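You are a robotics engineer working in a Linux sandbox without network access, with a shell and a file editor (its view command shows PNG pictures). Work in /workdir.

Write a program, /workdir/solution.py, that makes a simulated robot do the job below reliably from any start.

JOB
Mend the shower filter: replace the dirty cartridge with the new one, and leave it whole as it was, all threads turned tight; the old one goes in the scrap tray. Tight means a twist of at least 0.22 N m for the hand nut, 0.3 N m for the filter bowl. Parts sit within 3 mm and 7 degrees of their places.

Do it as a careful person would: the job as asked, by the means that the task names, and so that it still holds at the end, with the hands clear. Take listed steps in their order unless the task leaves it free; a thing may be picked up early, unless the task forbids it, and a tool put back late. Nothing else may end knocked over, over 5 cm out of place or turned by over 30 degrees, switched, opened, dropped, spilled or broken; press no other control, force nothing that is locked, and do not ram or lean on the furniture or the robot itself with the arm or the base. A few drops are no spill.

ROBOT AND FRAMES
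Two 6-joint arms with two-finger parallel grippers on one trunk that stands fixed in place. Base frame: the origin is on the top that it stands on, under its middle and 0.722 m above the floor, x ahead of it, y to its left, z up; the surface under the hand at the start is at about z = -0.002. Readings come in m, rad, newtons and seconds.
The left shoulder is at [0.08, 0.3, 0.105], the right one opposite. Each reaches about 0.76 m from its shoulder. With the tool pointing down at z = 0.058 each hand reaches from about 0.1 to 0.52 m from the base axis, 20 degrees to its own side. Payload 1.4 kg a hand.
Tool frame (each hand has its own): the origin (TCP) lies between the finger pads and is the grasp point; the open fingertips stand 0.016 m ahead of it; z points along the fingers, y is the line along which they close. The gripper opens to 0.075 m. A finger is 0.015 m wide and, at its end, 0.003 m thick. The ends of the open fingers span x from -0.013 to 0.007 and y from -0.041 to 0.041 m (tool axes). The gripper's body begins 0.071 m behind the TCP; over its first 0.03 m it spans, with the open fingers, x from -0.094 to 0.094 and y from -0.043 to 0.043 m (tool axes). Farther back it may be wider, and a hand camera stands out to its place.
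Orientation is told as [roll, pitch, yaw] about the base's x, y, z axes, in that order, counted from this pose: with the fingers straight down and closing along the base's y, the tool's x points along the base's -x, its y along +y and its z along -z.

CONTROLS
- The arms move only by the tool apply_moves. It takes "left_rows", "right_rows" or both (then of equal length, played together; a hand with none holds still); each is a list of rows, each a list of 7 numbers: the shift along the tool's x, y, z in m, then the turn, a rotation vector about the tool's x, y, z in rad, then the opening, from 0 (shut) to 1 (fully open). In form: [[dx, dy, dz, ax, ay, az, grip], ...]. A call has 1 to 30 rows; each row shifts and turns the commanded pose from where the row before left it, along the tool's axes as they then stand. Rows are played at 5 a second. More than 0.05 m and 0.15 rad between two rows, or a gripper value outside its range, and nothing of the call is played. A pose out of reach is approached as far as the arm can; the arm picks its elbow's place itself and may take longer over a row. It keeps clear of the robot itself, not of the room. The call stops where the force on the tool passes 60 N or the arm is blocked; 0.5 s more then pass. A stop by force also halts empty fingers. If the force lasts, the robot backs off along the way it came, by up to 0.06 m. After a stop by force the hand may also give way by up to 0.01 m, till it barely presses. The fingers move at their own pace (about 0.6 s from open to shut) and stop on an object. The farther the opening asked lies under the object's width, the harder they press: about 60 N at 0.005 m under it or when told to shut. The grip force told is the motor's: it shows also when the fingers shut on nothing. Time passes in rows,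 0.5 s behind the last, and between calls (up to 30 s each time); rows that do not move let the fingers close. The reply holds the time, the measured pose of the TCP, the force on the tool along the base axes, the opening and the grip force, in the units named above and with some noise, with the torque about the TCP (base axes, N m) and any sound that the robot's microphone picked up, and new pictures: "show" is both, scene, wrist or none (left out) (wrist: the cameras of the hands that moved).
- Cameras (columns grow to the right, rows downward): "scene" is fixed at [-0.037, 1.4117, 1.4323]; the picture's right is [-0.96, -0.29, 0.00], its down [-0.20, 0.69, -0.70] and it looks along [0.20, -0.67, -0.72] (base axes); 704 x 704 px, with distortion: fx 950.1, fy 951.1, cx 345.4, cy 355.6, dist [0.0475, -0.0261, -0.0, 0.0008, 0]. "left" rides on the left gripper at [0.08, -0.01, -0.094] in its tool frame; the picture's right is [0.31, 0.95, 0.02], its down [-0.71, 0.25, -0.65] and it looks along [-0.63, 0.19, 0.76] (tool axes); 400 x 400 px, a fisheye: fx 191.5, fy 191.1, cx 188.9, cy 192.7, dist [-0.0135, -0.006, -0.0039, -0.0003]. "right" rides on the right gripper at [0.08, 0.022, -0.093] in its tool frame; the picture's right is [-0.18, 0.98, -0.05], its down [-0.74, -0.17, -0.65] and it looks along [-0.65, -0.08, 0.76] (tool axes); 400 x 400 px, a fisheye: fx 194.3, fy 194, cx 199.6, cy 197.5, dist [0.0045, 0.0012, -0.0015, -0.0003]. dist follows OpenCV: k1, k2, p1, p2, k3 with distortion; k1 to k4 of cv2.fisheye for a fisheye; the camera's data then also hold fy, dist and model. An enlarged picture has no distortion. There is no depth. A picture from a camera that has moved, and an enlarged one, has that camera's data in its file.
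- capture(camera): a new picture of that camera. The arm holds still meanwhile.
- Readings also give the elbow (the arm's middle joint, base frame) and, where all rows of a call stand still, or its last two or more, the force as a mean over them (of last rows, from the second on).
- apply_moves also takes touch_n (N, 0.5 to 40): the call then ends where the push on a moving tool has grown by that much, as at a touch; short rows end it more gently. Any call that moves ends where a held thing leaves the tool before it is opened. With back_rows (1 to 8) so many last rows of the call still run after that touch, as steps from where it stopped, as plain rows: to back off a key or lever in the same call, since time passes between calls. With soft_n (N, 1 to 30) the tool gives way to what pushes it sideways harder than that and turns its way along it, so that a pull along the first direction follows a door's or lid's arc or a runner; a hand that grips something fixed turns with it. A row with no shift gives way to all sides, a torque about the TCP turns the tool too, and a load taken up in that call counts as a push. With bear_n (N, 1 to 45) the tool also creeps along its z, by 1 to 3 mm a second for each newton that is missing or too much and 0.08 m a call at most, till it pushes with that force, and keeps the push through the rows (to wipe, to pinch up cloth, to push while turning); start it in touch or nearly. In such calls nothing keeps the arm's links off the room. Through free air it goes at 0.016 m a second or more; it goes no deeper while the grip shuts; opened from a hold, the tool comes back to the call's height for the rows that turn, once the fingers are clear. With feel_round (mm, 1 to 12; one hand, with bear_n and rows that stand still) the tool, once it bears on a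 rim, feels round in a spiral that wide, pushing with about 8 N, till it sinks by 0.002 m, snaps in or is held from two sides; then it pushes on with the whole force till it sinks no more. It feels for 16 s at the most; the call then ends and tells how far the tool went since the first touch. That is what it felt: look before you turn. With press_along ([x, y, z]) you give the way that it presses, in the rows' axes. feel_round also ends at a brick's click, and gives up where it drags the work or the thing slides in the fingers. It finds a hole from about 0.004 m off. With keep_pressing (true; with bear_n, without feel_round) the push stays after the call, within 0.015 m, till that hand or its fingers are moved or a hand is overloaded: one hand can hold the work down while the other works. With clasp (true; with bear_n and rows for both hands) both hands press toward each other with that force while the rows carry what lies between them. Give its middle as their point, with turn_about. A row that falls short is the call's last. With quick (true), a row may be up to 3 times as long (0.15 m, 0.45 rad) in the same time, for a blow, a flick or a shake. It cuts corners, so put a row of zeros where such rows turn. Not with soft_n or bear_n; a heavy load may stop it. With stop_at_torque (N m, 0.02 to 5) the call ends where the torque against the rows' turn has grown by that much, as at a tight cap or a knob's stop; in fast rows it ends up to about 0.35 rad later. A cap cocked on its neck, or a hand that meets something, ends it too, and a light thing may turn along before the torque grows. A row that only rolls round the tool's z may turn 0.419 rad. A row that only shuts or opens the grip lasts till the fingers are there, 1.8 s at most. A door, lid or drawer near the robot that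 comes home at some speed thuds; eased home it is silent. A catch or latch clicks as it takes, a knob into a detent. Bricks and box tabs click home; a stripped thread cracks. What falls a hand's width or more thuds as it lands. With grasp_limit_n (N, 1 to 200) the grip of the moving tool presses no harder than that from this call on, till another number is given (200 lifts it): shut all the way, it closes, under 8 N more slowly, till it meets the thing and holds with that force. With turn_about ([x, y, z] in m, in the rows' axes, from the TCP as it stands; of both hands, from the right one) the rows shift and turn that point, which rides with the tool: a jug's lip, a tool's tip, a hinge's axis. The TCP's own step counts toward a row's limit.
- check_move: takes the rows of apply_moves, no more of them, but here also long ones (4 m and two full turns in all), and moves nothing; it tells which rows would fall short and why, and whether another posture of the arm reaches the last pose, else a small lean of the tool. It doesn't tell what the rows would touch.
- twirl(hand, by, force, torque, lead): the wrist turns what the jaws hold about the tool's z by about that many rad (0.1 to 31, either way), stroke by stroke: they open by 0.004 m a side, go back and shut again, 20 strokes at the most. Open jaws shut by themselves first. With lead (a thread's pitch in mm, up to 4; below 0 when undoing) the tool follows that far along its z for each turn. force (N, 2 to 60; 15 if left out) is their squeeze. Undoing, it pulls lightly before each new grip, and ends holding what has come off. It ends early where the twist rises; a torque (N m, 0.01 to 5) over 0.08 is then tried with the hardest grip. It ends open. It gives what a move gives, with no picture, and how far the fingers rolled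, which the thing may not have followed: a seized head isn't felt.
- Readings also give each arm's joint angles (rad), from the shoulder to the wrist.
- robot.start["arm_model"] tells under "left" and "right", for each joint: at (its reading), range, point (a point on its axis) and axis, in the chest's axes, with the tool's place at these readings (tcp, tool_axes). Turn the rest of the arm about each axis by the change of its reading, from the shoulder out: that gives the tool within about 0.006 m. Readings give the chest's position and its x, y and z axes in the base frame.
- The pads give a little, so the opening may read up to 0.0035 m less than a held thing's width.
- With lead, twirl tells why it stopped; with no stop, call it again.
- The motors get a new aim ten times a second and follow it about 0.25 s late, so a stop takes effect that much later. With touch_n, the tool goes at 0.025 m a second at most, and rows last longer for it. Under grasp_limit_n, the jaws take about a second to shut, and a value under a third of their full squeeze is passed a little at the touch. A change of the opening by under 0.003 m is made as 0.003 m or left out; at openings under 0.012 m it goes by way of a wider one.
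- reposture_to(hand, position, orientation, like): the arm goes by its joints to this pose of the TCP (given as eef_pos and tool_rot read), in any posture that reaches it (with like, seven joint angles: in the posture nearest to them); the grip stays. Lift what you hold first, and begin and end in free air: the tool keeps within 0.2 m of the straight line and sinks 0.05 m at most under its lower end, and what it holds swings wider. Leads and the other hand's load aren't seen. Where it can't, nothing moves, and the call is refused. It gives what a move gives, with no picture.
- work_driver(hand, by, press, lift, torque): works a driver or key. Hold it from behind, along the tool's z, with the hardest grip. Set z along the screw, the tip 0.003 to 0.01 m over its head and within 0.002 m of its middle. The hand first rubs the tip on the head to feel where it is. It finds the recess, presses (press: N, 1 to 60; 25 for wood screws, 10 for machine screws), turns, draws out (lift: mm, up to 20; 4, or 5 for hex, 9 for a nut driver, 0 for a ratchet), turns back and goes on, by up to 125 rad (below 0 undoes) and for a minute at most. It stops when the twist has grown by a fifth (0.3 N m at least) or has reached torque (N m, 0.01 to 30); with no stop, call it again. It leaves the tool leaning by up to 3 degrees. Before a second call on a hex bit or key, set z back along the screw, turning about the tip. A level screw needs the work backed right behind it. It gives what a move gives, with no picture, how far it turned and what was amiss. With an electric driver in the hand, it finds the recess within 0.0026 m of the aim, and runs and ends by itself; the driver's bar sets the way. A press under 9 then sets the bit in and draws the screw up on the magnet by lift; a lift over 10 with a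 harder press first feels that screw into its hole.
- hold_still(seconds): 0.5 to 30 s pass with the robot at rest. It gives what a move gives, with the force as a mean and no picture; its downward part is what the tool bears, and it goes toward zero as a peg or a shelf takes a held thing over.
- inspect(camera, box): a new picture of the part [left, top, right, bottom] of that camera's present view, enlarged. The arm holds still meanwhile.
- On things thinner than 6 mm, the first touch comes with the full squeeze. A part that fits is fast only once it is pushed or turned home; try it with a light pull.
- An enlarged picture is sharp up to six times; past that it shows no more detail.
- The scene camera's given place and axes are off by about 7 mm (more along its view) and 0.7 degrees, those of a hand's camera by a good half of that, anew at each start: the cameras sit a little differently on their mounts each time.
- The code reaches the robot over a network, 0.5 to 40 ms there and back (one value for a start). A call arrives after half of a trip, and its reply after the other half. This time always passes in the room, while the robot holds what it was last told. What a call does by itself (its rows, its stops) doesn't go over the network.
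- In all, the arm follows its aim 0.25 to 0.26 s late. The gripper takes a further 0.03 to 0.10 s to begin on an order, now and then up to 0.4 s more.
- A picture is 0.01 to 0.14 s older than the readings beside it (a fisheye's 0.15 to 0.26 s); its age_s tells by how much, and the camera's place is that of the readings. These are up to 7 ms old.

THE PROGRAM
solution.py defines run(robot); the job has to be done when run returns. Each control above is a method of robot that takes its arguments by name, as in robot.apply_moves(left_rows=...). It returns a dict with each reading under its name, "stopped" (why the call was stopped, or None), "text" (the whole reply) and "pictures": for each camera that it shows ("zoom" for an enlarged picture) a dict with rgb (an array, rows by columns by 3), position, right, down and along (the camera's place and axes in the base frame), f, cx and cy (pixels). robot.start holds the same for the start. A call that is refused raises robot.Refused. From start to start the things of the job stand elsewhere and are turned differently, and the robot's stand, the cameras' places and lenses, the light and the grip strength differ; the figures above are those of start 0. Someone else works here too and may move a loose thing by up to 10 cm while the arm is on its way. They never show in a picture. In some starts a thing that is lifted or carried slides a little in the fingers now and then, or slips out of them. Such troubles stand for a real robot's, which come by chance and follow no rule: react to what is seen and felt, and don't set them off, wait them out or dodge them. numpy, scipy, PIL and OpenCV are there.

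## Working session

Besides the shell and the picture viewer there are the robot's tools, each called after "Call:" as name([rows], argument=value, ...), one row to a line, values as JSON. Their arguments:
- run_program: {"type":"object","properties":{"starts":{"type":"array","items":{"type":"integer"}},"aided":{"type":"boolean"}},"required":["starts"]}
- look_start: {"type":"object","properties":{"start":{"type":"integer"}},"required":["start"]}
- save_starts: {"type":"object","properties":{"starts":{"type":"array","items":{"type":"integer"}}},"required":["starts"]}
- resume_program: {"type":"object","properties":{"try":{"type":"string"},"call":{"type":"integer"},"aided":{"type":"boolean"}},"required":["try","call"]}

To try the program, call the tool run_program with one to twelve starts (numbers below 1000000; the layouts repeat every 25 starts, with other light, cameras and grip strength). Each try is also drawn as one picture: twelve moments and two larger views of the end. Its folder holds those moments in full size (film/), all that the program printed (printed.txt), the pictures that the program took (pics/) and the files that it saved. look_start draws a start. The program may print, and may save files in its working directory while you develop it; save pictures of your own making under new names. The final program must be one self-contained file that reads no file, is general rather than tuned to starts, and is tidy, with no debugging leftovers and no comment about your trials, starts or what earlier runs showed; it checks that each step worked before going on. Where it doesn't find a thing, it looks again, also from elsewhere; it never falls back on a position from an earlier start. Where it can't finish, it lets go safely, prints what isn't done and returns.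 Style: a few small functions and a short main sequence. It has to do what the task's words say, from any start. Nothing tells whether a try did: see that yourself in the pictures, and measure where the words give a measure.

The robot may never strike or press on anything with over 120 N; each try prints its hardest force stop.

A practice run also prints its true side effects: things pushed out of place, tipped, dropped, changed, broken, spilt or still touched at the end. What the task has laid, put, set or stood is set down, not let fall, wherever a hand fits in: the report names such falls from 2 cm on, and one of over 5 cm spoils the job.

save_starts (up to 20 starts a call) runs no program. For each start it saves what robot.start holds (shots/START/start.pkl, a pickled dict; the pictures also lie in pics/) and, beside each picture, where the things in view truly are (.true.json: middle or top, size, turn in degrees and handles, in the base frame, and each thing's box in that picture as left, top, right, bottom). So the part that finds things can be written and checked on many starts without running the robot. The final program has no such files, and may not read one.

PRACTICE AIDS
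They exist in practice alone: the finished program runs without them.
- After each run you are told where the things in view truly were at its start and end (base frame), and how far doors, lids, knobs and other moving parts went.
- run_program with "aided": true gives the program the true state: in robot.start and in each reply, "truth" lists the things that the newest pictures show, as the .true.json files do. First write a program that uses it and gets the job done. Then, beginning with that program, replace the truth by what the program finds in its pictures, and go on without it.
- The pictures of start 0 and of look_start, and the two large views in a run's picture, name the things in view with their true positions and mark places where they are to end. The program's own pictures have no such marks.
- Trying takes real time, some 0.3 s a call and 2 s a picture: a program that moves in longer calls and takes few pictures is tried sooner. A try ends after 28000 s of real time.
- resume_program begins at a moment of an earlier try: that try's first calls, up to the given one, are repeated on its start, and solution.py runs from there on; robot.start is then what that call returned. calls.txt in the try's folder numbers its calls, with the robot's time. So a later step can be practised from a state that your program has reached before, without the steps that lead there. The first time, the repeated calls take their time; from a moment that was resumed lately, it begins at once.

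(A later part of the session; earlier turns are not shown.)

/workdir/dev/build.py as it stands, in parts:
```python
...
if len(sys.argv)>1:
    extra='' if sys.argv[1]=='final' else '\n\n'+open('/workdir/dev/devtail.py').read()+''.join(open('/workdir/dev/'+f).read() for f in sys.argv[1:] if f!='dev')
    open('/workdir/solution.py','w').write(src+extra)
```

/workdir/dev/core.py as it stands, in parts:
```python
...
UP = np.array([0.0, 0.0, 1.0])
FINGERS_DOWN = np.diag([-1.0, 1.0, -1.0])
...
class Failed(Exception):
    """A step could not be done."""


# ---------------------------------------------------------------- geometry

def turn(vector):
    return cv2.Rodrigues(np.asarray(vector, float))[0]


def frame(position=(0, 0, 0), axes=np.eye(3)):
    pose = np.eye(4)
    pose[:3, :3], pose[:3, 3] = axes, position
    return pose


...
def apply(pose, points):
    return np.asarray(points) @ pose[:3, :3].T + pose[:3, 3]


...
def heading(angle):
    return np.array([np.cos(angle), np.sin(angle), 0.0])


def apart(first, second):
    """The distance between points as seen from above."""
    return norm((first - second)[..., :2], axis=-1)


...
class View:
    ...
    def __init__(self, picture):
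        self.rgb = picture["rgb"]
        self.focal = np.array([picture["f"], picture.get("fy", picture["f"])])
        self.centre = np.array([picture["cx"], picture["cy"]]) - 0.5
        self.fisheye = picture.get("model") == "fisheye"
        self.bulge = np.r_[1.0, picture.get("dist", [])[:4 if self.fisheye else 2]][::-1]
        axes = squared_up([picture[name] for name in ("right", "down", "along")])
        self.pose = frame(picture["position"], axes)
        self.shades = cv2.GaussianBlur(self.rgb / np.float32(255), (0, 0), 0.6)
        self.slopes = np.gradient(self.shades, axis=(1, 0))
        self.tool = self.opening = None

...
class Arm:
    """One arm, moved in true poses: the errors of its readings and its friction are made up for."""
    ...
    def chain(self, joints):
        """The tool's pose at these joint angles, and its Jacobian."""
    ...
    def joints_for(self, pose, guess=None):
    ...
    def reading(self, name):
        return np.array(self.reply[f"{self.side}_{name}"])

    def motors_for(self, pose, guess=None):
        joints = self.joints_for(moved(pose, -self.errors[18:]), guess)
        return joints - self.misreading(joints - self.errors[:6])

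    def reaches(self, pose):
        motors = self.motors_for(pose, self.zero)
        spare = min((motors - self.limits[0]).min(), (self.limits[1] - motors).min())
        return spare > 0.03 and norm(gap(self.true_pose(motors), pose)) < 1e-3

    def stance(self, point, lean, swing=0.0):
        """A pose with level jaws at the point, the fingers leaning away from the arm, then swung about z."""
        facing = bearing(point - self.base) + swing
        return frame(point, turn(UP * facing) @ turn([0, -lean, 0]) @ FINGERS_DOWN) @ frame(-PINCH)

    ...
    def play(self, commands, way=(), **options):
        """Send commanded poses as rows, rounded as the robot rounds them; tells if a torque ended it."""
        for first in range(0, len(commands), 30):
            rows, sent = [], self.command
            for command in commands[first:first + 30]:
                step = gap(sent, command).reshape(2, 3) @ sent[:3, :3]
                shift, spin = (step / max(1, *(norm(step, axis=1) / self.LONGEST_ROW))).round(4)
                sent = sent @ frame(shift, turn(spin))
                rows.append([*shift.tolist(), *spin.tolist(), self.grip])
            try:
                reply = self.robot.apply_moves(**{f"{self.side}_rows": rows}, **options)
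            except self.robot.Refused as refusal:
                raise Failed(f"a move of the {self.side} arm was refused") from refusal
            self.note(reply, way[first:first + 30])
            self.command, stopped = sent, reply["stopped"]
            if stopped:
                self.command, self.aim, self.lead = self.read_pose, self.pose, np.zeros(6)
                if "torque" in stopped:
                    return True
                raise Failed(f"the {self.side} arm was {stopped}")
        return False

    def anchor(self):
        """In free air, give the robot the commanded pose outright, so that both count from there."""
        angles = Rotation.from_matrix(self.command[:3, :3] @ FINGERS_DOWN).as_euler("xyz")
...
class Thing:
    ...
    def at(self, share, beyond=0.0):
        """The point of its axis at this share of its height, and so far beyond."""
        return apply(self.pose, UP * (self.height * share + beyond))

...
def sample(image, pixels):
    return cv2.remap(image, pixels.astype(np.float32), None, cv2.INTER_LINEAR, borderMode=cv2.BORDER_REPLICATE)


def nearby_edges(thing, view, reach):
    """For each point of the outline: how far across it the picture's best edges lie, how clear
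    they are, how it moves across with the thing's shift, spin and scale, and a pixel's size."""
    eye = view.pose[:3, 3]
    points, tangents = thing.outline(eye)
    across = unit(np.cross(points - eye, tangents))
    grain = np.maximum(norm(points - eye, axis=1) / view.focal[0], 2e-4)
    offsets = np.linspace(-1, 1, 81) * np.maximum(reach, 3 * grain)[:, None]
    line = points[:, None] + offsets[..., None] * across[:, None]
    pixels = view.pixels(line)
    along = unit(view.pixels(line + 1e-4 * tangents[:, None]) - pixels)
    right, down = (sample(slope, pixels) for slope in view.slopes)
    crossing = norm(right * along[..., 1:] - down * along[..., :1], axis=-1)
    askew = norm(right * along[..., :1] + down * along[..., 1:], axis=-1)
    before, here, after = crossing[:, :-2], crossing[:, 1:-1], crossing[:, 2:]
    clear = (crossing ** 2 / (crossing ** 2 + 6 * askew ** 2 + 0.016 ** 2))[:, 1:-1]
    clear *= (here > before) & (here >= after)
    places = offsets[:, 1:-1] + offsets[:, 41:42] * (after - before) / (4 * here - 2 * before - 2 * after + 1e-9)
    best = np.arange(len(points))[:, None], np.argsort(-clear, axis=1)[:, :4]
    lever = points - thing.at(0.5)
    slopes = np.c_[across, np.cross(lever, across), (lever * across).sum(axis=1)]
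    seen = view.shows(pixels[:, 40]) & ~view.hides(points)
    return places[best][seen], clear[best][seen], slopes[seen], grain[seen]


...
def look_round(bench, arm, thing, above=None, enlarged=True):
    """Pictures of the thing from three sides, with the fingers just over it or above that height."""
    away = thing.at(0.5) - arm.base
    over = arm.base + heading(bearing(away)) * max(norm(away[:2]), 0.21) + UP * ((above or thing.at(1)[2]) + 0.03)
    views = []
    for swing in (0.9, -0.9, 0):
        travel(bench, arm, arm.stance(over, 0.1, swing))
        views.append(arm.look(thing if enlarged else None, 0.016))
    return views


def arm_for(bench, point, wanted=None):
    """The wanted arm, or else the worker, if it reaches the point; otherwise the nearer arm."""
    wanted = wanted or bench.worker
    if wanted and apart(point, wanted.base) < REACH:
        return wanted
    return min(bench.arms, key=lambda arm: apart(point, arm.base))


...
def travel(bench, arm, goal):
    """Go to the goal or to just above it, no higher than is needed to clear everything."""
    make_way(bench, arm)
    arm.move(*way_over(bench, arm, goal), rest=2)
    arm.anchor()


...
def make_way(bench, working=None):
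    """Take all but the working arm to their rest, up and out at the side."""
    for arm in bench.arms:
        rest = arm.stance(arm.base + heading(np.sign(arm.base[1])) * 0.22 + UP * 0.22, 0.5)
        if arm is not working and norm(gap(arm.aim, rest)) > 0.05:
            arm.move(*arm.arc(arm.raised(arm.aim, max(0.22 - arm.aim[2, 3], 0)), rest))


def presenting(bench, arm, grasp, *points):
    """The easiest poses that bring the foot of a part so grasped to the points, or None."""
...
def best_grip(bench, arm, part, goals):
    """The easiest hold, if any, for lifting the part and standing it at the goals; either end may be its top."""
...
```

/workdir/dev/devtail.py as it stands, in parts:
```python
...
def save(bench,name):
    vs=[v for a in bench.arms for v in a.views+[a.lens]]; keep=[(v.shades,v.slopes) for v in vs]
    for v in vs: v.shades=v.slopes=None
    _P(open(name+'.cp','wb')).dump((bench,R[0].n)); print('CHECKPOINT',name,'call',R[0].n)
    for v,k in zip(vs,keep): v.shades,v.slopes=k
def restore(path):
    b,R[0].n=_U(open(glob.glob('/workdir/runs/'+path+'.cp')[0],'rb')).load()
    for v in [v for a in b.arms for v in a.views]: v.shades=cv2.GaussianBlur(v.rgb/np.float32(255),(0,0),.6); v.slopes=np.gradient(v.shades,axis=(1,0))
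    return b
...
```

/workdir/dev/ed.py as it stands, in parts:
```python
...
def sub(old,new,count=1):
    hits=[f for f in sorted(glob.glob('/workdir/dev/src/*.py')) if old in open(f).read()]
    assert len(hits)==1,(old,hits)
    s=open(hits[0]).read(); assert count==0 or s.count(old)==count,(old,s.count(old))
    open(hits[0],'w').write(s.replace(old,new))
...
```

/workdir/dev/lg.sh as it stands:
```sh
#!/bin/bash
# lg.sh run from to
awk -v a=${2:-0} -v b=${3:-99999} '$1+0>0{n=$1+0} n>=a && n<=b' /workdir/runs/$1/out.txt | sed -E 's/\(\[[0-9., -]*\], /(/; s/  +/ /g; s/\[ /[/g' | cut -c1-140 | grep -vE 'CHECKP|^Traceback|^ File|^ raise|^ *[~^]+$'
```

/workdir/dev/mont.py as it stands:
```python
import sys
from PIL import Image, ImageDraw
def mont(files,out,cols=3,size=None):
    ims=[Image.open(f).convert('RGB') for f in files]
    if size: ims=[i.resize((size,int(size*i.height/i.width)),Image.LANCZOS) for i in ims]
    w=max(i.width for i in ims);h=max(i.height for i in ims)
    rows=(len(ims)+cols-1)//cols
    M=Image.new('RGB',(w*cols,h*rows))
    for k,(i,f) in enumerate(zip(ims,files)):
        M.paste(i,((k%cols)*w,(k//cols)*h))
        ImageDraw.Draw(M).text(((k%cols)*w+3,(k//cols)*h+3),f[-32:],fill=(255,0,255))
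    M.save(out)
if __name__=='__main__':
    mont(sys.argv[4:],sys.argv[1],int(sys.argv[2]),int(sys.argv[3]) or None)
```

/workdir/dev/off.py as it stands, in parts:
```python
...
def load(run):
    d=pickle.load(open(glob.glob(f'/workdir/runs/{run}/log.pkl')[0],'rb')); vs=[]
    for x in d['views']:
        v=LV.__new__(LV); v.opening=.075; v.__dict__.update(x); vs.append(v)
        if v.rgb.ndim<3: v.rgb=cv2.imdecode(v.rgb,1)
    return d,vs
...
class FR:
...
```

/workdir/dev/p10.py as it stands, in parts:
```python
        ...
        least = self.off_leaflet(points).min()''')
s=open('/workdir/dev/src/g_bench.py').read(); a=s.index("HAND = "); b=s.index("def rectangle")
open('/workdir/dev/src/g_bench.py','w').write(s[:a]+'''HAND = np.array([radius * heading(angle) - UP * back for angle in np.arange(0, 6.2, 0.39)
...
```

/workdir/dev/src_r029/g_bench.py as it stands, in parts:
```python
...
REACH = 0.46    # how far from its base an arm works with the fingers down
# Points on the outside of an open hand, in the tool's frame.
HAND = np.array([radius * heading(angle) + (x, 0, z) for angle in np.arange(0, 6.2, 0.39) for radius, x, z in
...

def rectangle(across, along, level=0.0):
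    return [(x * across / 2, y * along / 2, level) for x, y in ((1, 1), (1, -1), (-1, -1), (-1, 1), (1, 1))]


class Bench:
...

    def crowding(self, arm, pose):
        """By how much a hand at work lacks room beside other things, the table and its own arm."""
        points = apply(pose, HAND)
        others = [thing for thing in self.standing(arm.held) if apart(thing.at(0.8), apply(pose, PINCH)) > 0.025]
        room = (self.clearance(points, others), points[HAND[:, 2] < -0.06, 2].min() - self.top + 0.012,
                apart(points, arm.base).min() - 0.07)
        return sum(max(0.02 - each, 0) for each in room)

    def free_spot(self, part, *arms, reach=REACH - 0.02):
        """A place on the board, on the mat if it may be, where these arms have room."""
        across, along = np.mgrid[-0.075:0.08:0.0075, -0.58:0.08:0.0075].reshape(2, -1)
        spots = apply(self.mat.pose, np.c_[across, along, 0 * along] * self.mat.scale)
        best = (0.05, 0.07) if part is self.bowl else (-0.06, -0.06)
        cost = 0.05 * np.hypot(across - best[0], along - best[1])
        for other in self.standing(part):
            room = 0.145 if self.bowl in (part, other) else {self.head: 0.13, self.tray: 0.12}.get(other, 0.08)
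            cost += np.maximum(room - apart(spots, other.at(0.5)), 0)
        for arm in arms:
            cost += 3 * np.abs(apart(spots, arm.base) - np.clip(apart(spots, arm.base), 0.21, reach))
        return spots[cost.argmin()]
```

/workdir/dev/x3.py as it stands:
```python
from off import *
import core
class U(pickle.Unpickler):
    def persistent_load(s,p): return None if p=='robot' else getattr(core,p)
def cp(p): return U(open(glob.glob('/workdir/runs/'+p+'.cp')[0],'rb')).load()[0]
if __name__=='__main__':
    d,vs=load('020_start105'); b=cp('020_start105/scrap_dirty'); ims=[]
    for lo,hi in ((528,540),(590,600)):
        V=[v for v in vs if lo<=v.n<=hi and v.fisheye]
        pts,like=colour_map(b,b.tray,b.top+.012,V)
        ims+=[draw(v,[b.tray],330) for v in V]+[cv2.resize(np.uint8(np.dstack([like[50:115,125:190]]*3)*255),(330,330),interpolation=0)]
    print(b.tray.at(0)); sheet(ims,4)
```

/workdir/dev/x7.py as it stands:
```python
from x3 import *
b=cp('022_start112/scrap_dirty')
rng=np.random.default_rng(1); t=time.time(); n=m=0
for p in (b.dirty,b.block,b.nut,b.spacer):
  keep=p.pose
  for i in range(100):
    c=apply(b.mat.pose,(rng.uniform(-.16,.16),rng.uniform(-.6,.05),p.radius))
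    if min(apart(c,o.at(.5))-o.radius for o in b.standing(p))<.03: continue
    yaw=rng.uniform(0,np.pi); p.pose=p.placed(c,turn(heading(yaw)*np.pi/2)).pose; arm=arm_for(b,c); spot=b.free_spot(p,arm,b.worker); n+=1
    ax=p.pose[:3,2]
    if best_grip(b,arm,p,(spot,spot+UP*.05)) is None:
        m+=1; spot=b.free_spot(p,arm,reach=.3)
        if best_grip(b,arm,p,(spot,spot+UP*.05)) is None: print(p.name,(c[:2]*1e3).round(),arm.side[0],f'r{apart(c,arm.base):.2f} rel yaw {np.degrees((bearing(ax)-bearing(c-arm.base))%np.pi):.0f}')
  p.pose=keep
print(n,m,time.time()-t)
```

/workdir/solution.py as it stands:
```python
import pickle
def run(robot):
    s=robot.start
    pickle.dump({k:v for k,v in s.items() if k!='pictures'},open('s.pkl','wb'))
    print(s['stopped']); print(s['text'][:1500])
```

```bash
cd /workdir/dev; cat > x12.py <<'E'
from x3 import *
import re,collections
def links(arm,o):
    arm.reply=o; q=arm.joints_for(frame(arm.reading('eef_pos'),Rotation.from_euler('xyz',arm.reading('tool_rot')).as_matrix()@FINGERS_DOWN)); arm.motors=q
    return pts(arm,q)
def pts(arm,q):
    link=np.eye(4); P=[]
    for ax,pv,an in zip(arm.axes,arm.pivots,q-arm.zero):
        P.append(apply(link,pv)); s=turn(ax*an); link=link@frame(pv-s@pv,s)
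    P.append((link@arm.zero_pose)[:3,3]); return np.concatenate([np.linspace(a,b,6) for a,b in zip(P,P[1:])])
def dist(A,o):
    a,b=(links(x,o) for x in A); D=norm(a[:,None]-b,axis=2); i,j=np.unravel_index(D.argmin(),D.shape); return D.min(),i/6,j/6
if __name__=='__main__':
  b=cp('024_start125/scrap_dirty'); s=pickle.load(open('/workdir/runs/032_start200/s.pkl','rb')); print([k for k in s if 'left' not in k]); print(dist(b.arms,s),links(b.arms[0],s)[::6].round(3).tolist())
  for r in sorted(glob.glob('/workdir/runs/02[01249]_*')):
    if not os.path.exists(r+'/log.pkl'): continue
    try: d=pickle.load(open(r+'/log.pkl','rb'))
    except Exception: continue
    A=[Arm(FR(d['log'][0][2]),x) for x in('right','left')]
    ev=[(i,l[:170]) for i,(n,k,o) in enumerate(d['log']) for l in o['text'].split('\n') if 'out of reach' in l]
    m=min(dist(A,o) for n,k,o in d['log'] if n=='apply_moves')
    print(r[14:],np.round(m,2),len(ev),[(i,l[55:]) for i,l in ev[:2]]); del d
E
python3 x12.py; python3 - <<'E'
import json,glob
S=set()
for f in glob.glob('/workdir/shots/*/pics/*.true.json')+glob.glob('/workdir/shots/*/*.true.json'):
    d=json.load(open(f)); d=d if isinstance(d,list) else next(v for v in d.values() if isinstance(v,list))
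    for t in d:
        if isinstance(t,dict) and 'foot_top_z' in t and t['foot_top_z'][1]>.1 and not any(w in t['name'] for w in('filter','nut','carbon')): S.add((t['name'],*[round(x,2) for x in t['centre'][:2]],t['foot_top_z'][1]))
print(sorted(S)[:30])
E
```

```text
['stopped', 'text', 'time', 'right_eef_pos', 'right_tool_rot', 'right_ft_force', 'right_ft_torque', 'right_gripper_width', 'right_gripper_force', 'right_joint angles', 'right_elbow', 'right hand out of reach, approached as far as the arm can', "right joints allow a turn about the tool's z of", 'chest position', 'chest axes', 'arm_model']
(np.float64(0.2633697127400375), np.float64(3.8333333333333335), np.float64(1.8333333333333333)) [[0.06, -0.3, 0.064], [0.061, -0.28, 0.105], [0.071, -0.148, 0.333], [0.09, 0.1, 0.377], [0.094, 0.154, 0.314], [0.11, 0.121, 0.275]]
020_start105 [0.14 1.5  3.83] 0 []
020_start109 [0.32 3.83 1.83] 0 []
020_start112 [0.32 1.83 3.83] 0 []
020_start116 [0.23 1.5  3.83] 0 []
021_start103 [0.24 3.83 2.17] 0 []
021_start109 [0.27 3.83 1.5 ] 0 []
021_start114 [0.23 1.67 3.83] 0 []
021_start115 [0.25 1.67 3.83] 0 []
022_start109 [0.32 1.83 3.83] 0 []
022_start110 [0.13 3.83 1.5 ] 2 [(579, "an: row 2 (row 2: the arm would meet the robot's body; short by 0.012 m and 0.0 rad)"), (580, "an: row 1 (row 1: the arm would meet the robot's body; short by 0.013 m and 0.017 rad)")]
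022_start119 [0.32 1.83 3.83] 0 []
024_start125 [0.24 5.83 0.  ] 0 []
024_start134 [0.27 3.83 1.5 ] 0 []
024_start141 [0.23 1.67 3.83] 0 []
024_start143 [0.3  4.83 1.67] 0 []
029_start127 [0.24 5.83 0.  ] 0 []
029_start133 [0.31 1.5  4.17] 0 []
029_start136 [0.23 1.5  3.83] 0 []
029_start142 [0.28 1.5  4.17] 0 []
029_start148 [0.25 3.83 1.5 ] 0 []
[]
```

```bash
cd /workdir/dev; cat > x13.py <<'E'
from x12 import *
d=pickle.load(open('/workdir/runs/022_start110/log.pkl','rb')); A=[Arm(FR(d['log'][0][2]),x) for x in('right','left')]
for i in range(575,586):
    n,k,o=d['log'][i]; s='left' if 'left_rows' in k or k.get('hand')=='left' else 'right'; a=A[s=='left']; links(a,o); P=links(a,o)
    T=a.chain(a.motors)[0]; H=apply(T,HAND)
    print(i,n,s,len(k.get(s+'_rows',[])),P[[18,24,30,35]].round(3).tolist(),'hand-mast',apart(H,0*UP).min().round(3),'cam',(T@a.mount)[:3,3].round(3))
E
python3 x13.py; ls ../shots/2 ../shots/2/pics; python3 mont.py m1.png 3 450 ../shots/{2,13,5}/pics/*scene.png
```

```text
../shots/2:
pics
start.pkl

../shots/2/pics:
000_left.json
000_left.png
000_left.true.json
000_right.json
000_right.png
000_right.true.json
000_scene.json
000_scene.png
000_scene.true.jsonTraceback (most recent call last):
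  File "/workdir/dev/x13.py", line 4, in <module>
    n,k,o=d['log'][i]; s='left' if 'left_rows' in k or k.get('hand')=='left' else 'right'; a=A[s=='left']; links(a,o); P=links(a,o)
                                                                                                           ~~~~~^^^^^
  File "/workdir/dev/x12.py", line 4, in links
    arm.reply=o; q=arm.joints_for(frame(arm.reading('eef_pos'),Rotation.from_euler('xyz',arm.reading('tool_rot')).as_matrix()@FINGERS_DOWN)); arm.motors=q
                                        ~~~~~~~~~~~^^^^^^^^^^^
  File "/workdir/dev/core.py", line 214, in reading
    return np.array(self.reply[f"{self.side}_{name}"])
                    ~~~~~~~~~~^^^^^^^^^^^^^^^^^^^^^^^
KeyError: 'right_eef_pos'
```

View /workdir/dev/m1.png

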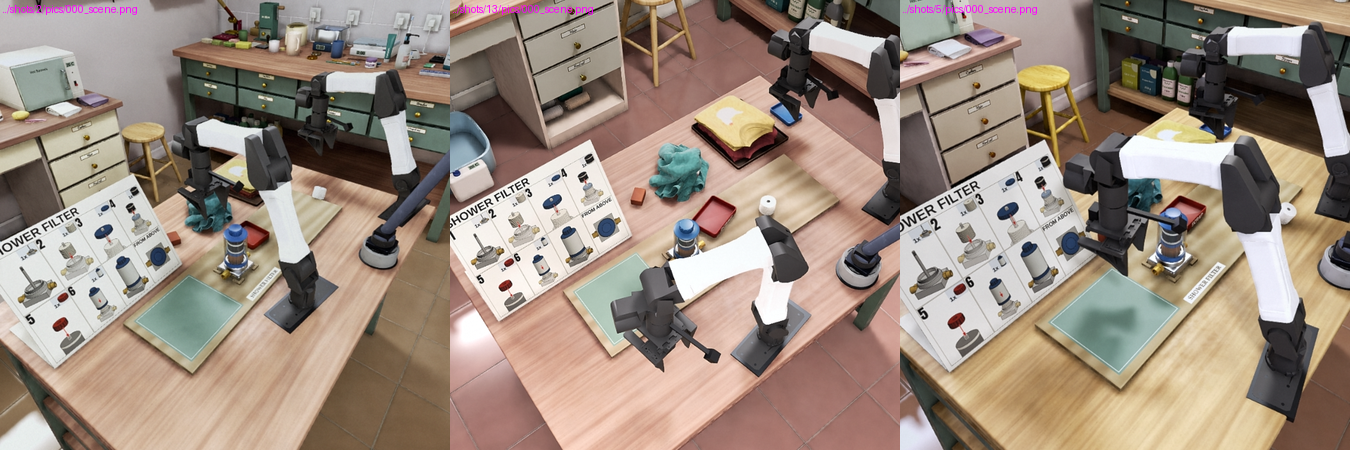

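```bash
cd /workdir/dev; sed -i "s/^for i in range(575,586):/for i in [i for i in range(575,586) if 'left_eef_pos' in d['log'][i][2]]:/" x13.py; python3 x13.py; ./lg.sh 022_start110 570 590; python3 -c "
import json; d=json.load(open('/workdir/shots/2/pics/000_scene.true.json')); print(str(d)[:200])"
```

```text
576 apply_moves right 4 [[0.181, -0.266, 0.324], [0.249, -0.247, 0.279], [0.233, -0.252, 0.229], [0.26, -0.246, 0.094]] hand-mast 0.248 cam [ 0.143 -0.268  0.135]
577 reposture_to right 0 [[0.181, -0.266, 0.324], [0.249, -0.247, 0.279], [0.233, -0.252, 0.229], [0.259, -0.246, 0.093]] hand-mast 0.248 cam [ 0.143 -0.268  0.135]
579 apply_moves right 4 [[0.181, -0.266, 0.314], [0.249, -0.247, 0.269], [0.233, -0.252, 0.219], [0.258, -0.246, 0.083]] hand-mast 0.248 cam [ 0.142 -0.268  0.125]
580 apply_moves right 1 [[0.181, -0.266, 0.314], [0.249, -0.247, 0.269], [0.233, -0.252, 0.219], [0.258, -0.246, 0.083]] hand-mast 0.248 cam [ 0.142 -0.268  0.125]
581 apply_moves right 1 [[0.181, -0.266, 0.314], [0.249, -0.247, 0.269], [0.233, -0.252, 0.219], [0.258, -0.246, 0.083]] hand-mast 0.248 cam [ 0.142 -0.268  0.125]
582 apply_moves right 1 [[0.181, -0.266, 0.314], [0.249, -0.247, 0.269], [0.233, -0.252, 0.218], [0.258, -0.247, 0.083]] hand-mast 0.248 cam [ 0.142 -0.268  0.125]
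583 apply_moves right 1 [[0.182, -0.267, 0.313], [0.25, -0.248, 0.268], [0.233, -0.252, 0.218], [0.259, -0.247, 0.083]] hand-mast 0.249 cam [ 0.143 -0.268  0.125]
584 apply_moves right 1 [[0.181, -0.266, 0.313], [0.25, -0.247, 0.269], [0.234, -0.252, 0.219], [0.26, -0.246, 0.083]] hand-mast 0.249 cam [ 0.143 -0.268  0.125]
585 apply_moves right 1 [[0.181, -0.266, 0.313], [0.25, -0.247, 0.269], [0.234, -0.251, 0.219], [0.261, -0.246, 0.083]] hand-mast 0.249 cam [ 0.144 -0.267  0.125]
570 < shut_on right hand nut 26.6 z 14.7 lag [1. 0.6 2.7 -1.1] w 24.8 Tz -0.02 (-75.0, 0)
572 fit see_in_hand hand nut 0.68 at [281.3 -209.9 46.4] d [-0.9 0. -0.4] tilt [-0.1 0.1] s0.997 err [2.3 -4.9 0.4] 0
572 t952 > set_down right [0.266 -0.248 0.007]
575 fit see_in_hand hand nut 0.75 at [267.1 -247.6 82.5] d [-0.1 0.1 -0. ] tilt [0.3 -0.3] s0.997 err [1.1 -3.6 0.5] 1
578 fit see_in_hand hand nut 0.75 at [267.1 -247.5 82.3] d [-0.1 0.1 0. ] tilt [0.4 -0.3] s0.997 err [1.1 -3.5 0.3] 1
587 < touch_down right z 85.0 lag [-6.2 -1.9 -52.2 -2.5] w 24.8 Tz -0.02 (-75.0, 0)
{'time_s': 0.0, 'things': [{'name': 'new cartridge', 'centre': [0.316, -0.153, 0.023], 'size': [0.044, 0.044, 0.037], 'yaw': -17.0, 'tilt': 21, 'foot_top_z': [-0.005, 0.051], 'box': [488, 291, 511, 31
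```

```bash
cd /workdir/dev; cat > x14.py <<'E'
from x12 import *
M=[]
for f in sorted(glob.glob('/workdir/shots/*/start.pkl')):
    s=pickle.load(open(f,'rb'))
    for x in('right','left'): M.append(Arm(FR(s),x).mount[:3,3])
M=np.array(M); print(len(M),M.min(0),M.max(0),np.sort(M[:,0])[-8:])
def seg(p,a,b): t=np.clip((p-a)@(b-a)/((b-a)@(b-a)),0,1); return norm(p-a-t*(b-a)),t
for r in sorted(glob.glob('/workdir/runs/02[1249]_*')):
    try: d=pickle.load(open(r+'/log.pkl','rb'))
    except Exception: continue
    A=[Arm(FR(d['log'][0][2]),x) for x in('right','left')]; m=[]
    for n,k,o in d['log']:
        if n=='apply_moves':
            a=A['left_rows' in k]; P=links(a,o); m.append((*seg((a.chain(a.motors)[0]@a.mount)[:3,3],P[6],P[12]),a.mount[0,3]))
    print(r[14:],np.round(min(m),3),end=' | '); del d
a=A[1]; print()
for cam in ((.125,0,-.07),(.125,0,-.11),(.1,0,-.09)):
  for r in (.19,.21,.23):
    out=[]
    for z,lean in ((.125,.1),(.125,.3),(.155,.1),(.155,.3),(.155,.5),(.05,.1),(.02,.1)):
        T=a.stance(a.base+[r,0,z],lean); P=pts(a,a.motors_for(T,a.zero)); out.append(seg(apply(T,cam),P[6],P[12])[0])
    print(cam,r,np.round(out,3))
E
python3 x14.py
```

```text
48 [ 0.0736 -0.0233 -0.099 ] [ 0.0867  0.0212 -0.0922] [0.0849 0.085  0.0852 0.0854 0.0855 0.0856 0.0856 0.0867]
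021_start103 [0.119 0.505 0.08 ] | 021_start109 [0.095 0.071 0.08 ] | 021_start114 [0.089 0.075 0.081] | 021_start115 [0.091 0.245 0.085] | 022_start109 [0.118 0.186 0.08 ] | 022_start110 [0.071 0.    0.081] | 022_start119 [0.111 0.516 0.084] | 024_start125 [0.073 0.416 0.082] | 024_start134 [0.118 0.182 0.079] | 024_start141 [0.082 0.    0.077] | 024_start143 [0.111 0.    0.082] | 029_start127 [0.09  0.1   0.085] | 029_start133 [0.103 0.179 0.076] | 029_start136 [0.089 0.136 0.077] | 029_start142 [0.115 0.091 0.081] | 029_start148 [0.096 0.13  0.08 ] | 
(0.125, 0, -0.07) 0.19 [0.057 0.049 0.063 0.06  0.052 0.038 0.04 ]
(0.125, 0, -0.07) 0.21 [0.071 0.064 0.074 0.074 0.066 0.058 0.059]
(0.125, 0, -0.07) 0.23 [0.085 0.08  0.086 0.088 0.081 0.077 0.078]
(0.125, 0, -0.11) 0.19 [0.063 0.055 0.068 0.065 0.057 0.043 0.036]
(0.125, 0, -0.11) 0.21 [0.073 0.067 0.077 0.076 0.068 0.059 0.055]
(0.125, 0, -0.11) 0.23 [0.084 0.08  0.085 0.087 0.08  0.076 0.073]
(0.1, 0, -0.09) 0.19 [0.085 0.077 0.09  0.088 0.079 0.066 0.06 ]
(0.1, 0, -0.09) 0.21 [0.097 0.09  0.1   0.1   0.092 0.084 0.08 ]
(0.1, 0, -0.09) 0.23 [0.109 0.105 0.111 0.112 0.106 0.101 0.1  ]
```

```bash
cd /workdir/dev; cat > p18.py <<'E'
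from ed import *
sub('''    """A step could not be done."""
''','''    """A step could not be done."""


class FellShort(Failed):
    """An arm ended a move early, at the end of its reach or to keep clear of the robot itself."""
''')
sub('''            self.command, stopped = sent, reply["stopped"]
            if stopped:
                self.command, self.aim, self.lead = self.read_pose, self.pose, np.zeros(6)
                if "torque" in stopped:
                    return True
                raise Failed(f"the {self.side} arm was {stopped}")
        return False
''','''            self.command, stopped = sent, reply["stopped"]
            if stopped or "out of reach" in reply["text"]:
                self.command, self.aim, self.lead = self.read_pose, self.pose, np.zeros(6)
                if not stopped:
                    raise FellShort(f"the {self.side} arm did not get to where it was sent")
                if "torque" not in stopped:
                    raise Failed(f"the {self.side} arm was {stopped.split(';')[0]}")
                return True
        return False
''')
sub('''        travel(bench, arm, arm.stance(over, 0.1, swing))
''','''        with contextlib.suppress(FellShort):
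            travel(bench, arm, arm.stance(over, 0.1, swing))
''')
sub('''        self.slopes = np.gradient(self.shades, axis=(1, 0))
''','')
sub('''    right, down = (sample(slope, pixels) for slope in view.slopes)
''','''    right, down = ((sample(view.shades, pixels + step) - sample(view.shades, pixels - step)) / 2 for step in np.eye(2))
''')
s=open('src/g_bench.py').read(); a=s.index('# Points on the outside'); b=s.index('def rectangle')
open('src/g_bench.py','w').write(s[:a]+'''# Points on the outside of an open hand, in the tool's frame: rings round body and wrist, then fingers and camera.
HAND = np.array([radius * heading(angle) + (x, 0, z) for angle in np.arange(0, 6.2, 0.39)
                 for radius, x, z in [(0.05, 0, -0.071), (0.095, 0, -0.071),
                                      (0.05, -0.044, -0.13), (0.06, -0.05, -0.17), (0.06, -0.044, -0.24)]]
                + [(x, side * y, z) for side in (1, -1)
                   for x, y, z in [(0, 0.02, 0.016), (0, 0.041, 0.016), (0, 0.047, -0.015), (0, 0.061, -0.05),
                                   (-0.05, 0.05, -0.045), (0.105, 0.025, -0.095)]])


'''+s[b:])
sub('''    def crowding(self, arm, pose):
        """By how much a hand at work lacks room beside other things, the table and its own arm."""''',
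'''    def crowding(self, arm, pose):
        """By how much a hand at work lacks room beside other things, the table, the trunk and the upper arms."""''')
sub('''                apart(points, arm.base).min() - 0.07)''','''                *(apart(points, post).min() - 0.07 for post in (0 * UP, *(each.base for each in self.arms))))''')
sub('''        """A place on the board, on the mat if it may be, where these arms have room."""''',
'''        """A place on the board where these arms have room: best on the mat, or midway for a handover."""''')
sub('''        best = (0.05, 0.07) if part is self.bowl else (-0.06, -0.06)
        cost = 0.05 * np.hypot(across - best[0], along - best[1])
''','''        on_mat = apply(self.mat.pose, (0.05, 0.07, 0) if part is self.bowl else (-0.06, -0.06, 0))
        cost = 0.05 * apart(spots, on_mat if len(set(arms)) == 1 else (0.25, 0, 0))
''')
sub('''np.clip(apart(spots, arm.base), 0.21, reach))''','''np.clip(apart(spots, arm.base), 0.22, reach))''')
sub('''heading(np.sign(arm.base[1])) * 0.22 + UP * 0.22, 0.5)''','''heading(1.1 * np.sign(arm.base[1])) * 0.27 + UP * 0.22, 0.4)''')
E
python3 p18.py; python3 - <<'E'
s=open('devtail.py').read()
s=s.replace("keep=[(v.shades,v.slopes) for v in vs]","keep=[v.shades for v in vs]").replace("for v in vs: v.shades=v.slopes=None","for v in vs: v.shades=None").replace("v.shades,v.slopes=k","v.shades=k").replace("; v.slopes=np.gradient(v.shades,axis=(1,0))","")
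s=s.replace("            snd=[","            if 'out of reach' in o['text']: print('  STOP call',s.n,[l[50:160] for l in o['text'].split('\\n') if 'out of reach' in l])\n            snd=[")
open('devtail.py','w').write(s)
E
python3 build.py dev; cat > x15.py <<'E'
from x12 import *
b=cp('024_start125/install_new')
for a in b.arms:
    T=a.stance(a.base+heading(1.1*np.sign(a.base[1]))*.27+UP*.22,.4); q=a.motors_for(T,a.zero); print(a.reaches(T),q.round(2),pts(a,q)[[12,35]].round(3).tolist())
for f in sorted(glob.glob('/workdir/runs/02[149]*/install_new.cp')):
    b=cp(f[14:-3]); p=b.new; arm=arm_for(b,p.at(.5))
    if arm is b.worker: continue
    s=b.free_spot(p,arm,b.worker); g=best_grip(b,arm,p,(s,s+UP*.05)); arm.held=p; P=presenting(b,arm,inv(g)@p.pose,s,s+UP*.022)
    print(f[14:26],s[:2].round(3),'tray',apart(s,b.tray.at(0)).round(3),'head',apart(s,b.head.at(0)).round(3),'crowd',round(b.crowding(arm,g),3),round(b.crowding(arm,P[0]),3),'wrist-base',apart(apply(P[0],(-.06,0,-.2)),b.worker.base).round(2))
E
python3 x15.py; python3 x7.py
```

```text
True [-1.14 -0.16  1.53  1.27  1.56  0.01] [[0.051, -0.279, 0.365], [0.18, -0.556, 0.242]]
True [-1.07 -0.12  1.51  1.37  1.59  0.14] [[0.054, 0.289, 0.367], [0.192, 0.532, 0.23]]
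021_start109 [ 0.246 -0.003] tray 0.125 head 0.228 crowd 0 0 wrist-base 0.34
021_start114 [ 0.235 -0.049] tray 0.12 head 0.322 crowd 0.0 0 wrist-base 0.35
021_start115 [ 0.314 -0.06 ] tray 0.19 head 0.127 crowd 0.002 0 wrist-base 0.56
024_start125 [0.208 0.004] tray 0.122 head 0.243 crowd 0.001 0 wrist-base 0.39
024_start134 [ 0.249 -0.   ] tray 0.128 head 0.226 crowd 0 0 wrist-base 0.34
024_start141 [ 0.222 -0.064] tray 0.211 head 0.13 crowd 0 0.027 wrist-base 0.35
029_start127 [0.252 0.   ] tray 0.213 head 0.334 crowd 0 0 wrist-base 0.4
029_start133 [ 0.258 -0.04 ] tray 0.149 head 0.181 crowd 0 0 wrist-base 0.37
029_start136 [ 0.254 -0.063] tray 0.144 head 0.194 crowd 0.002 0 wrist-base 0.4
029_start142 [ 0.261 -0.051] tray 0.135 head 0.199 crowd 0 0 wrist-base 0.39
029_start148 [ 0.218 -0.002] tray 0.122 head 0.235 crowd 0.0 0 wrist-base 0.32
286 0 35.10172486305237
```

```bash
cd /workdir/dev; cat build.py; python3 build.py final; wc /workdir/solution.py; awk 'length>120' /workdir/solution.py | head; python3 -m pyflakes /workdir/solution.py 2>&1 | head
```

```text
import sys,glob
src=''.join(open(f).read() for f in sorted(glob.glob('/workdir/dev/src/*.py'))).rstrip()+'\n'
open('/workdir/dev/core.py','w').write(src)
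if len(sys.argv)>1:
    extra='' if sys.argv[1]=='final' else '\n\n'+open('/workdir/dev/devtail.py').read()+''.join(open('/workdir/dev/'+f).read() for f in sys.argv[1:] if f!='dev')
    open('/workdir/solution.py','w').write(src+extra)
 1256  7371 60863 /workdir/solution.py
python3.13: No module named pyflakes
```

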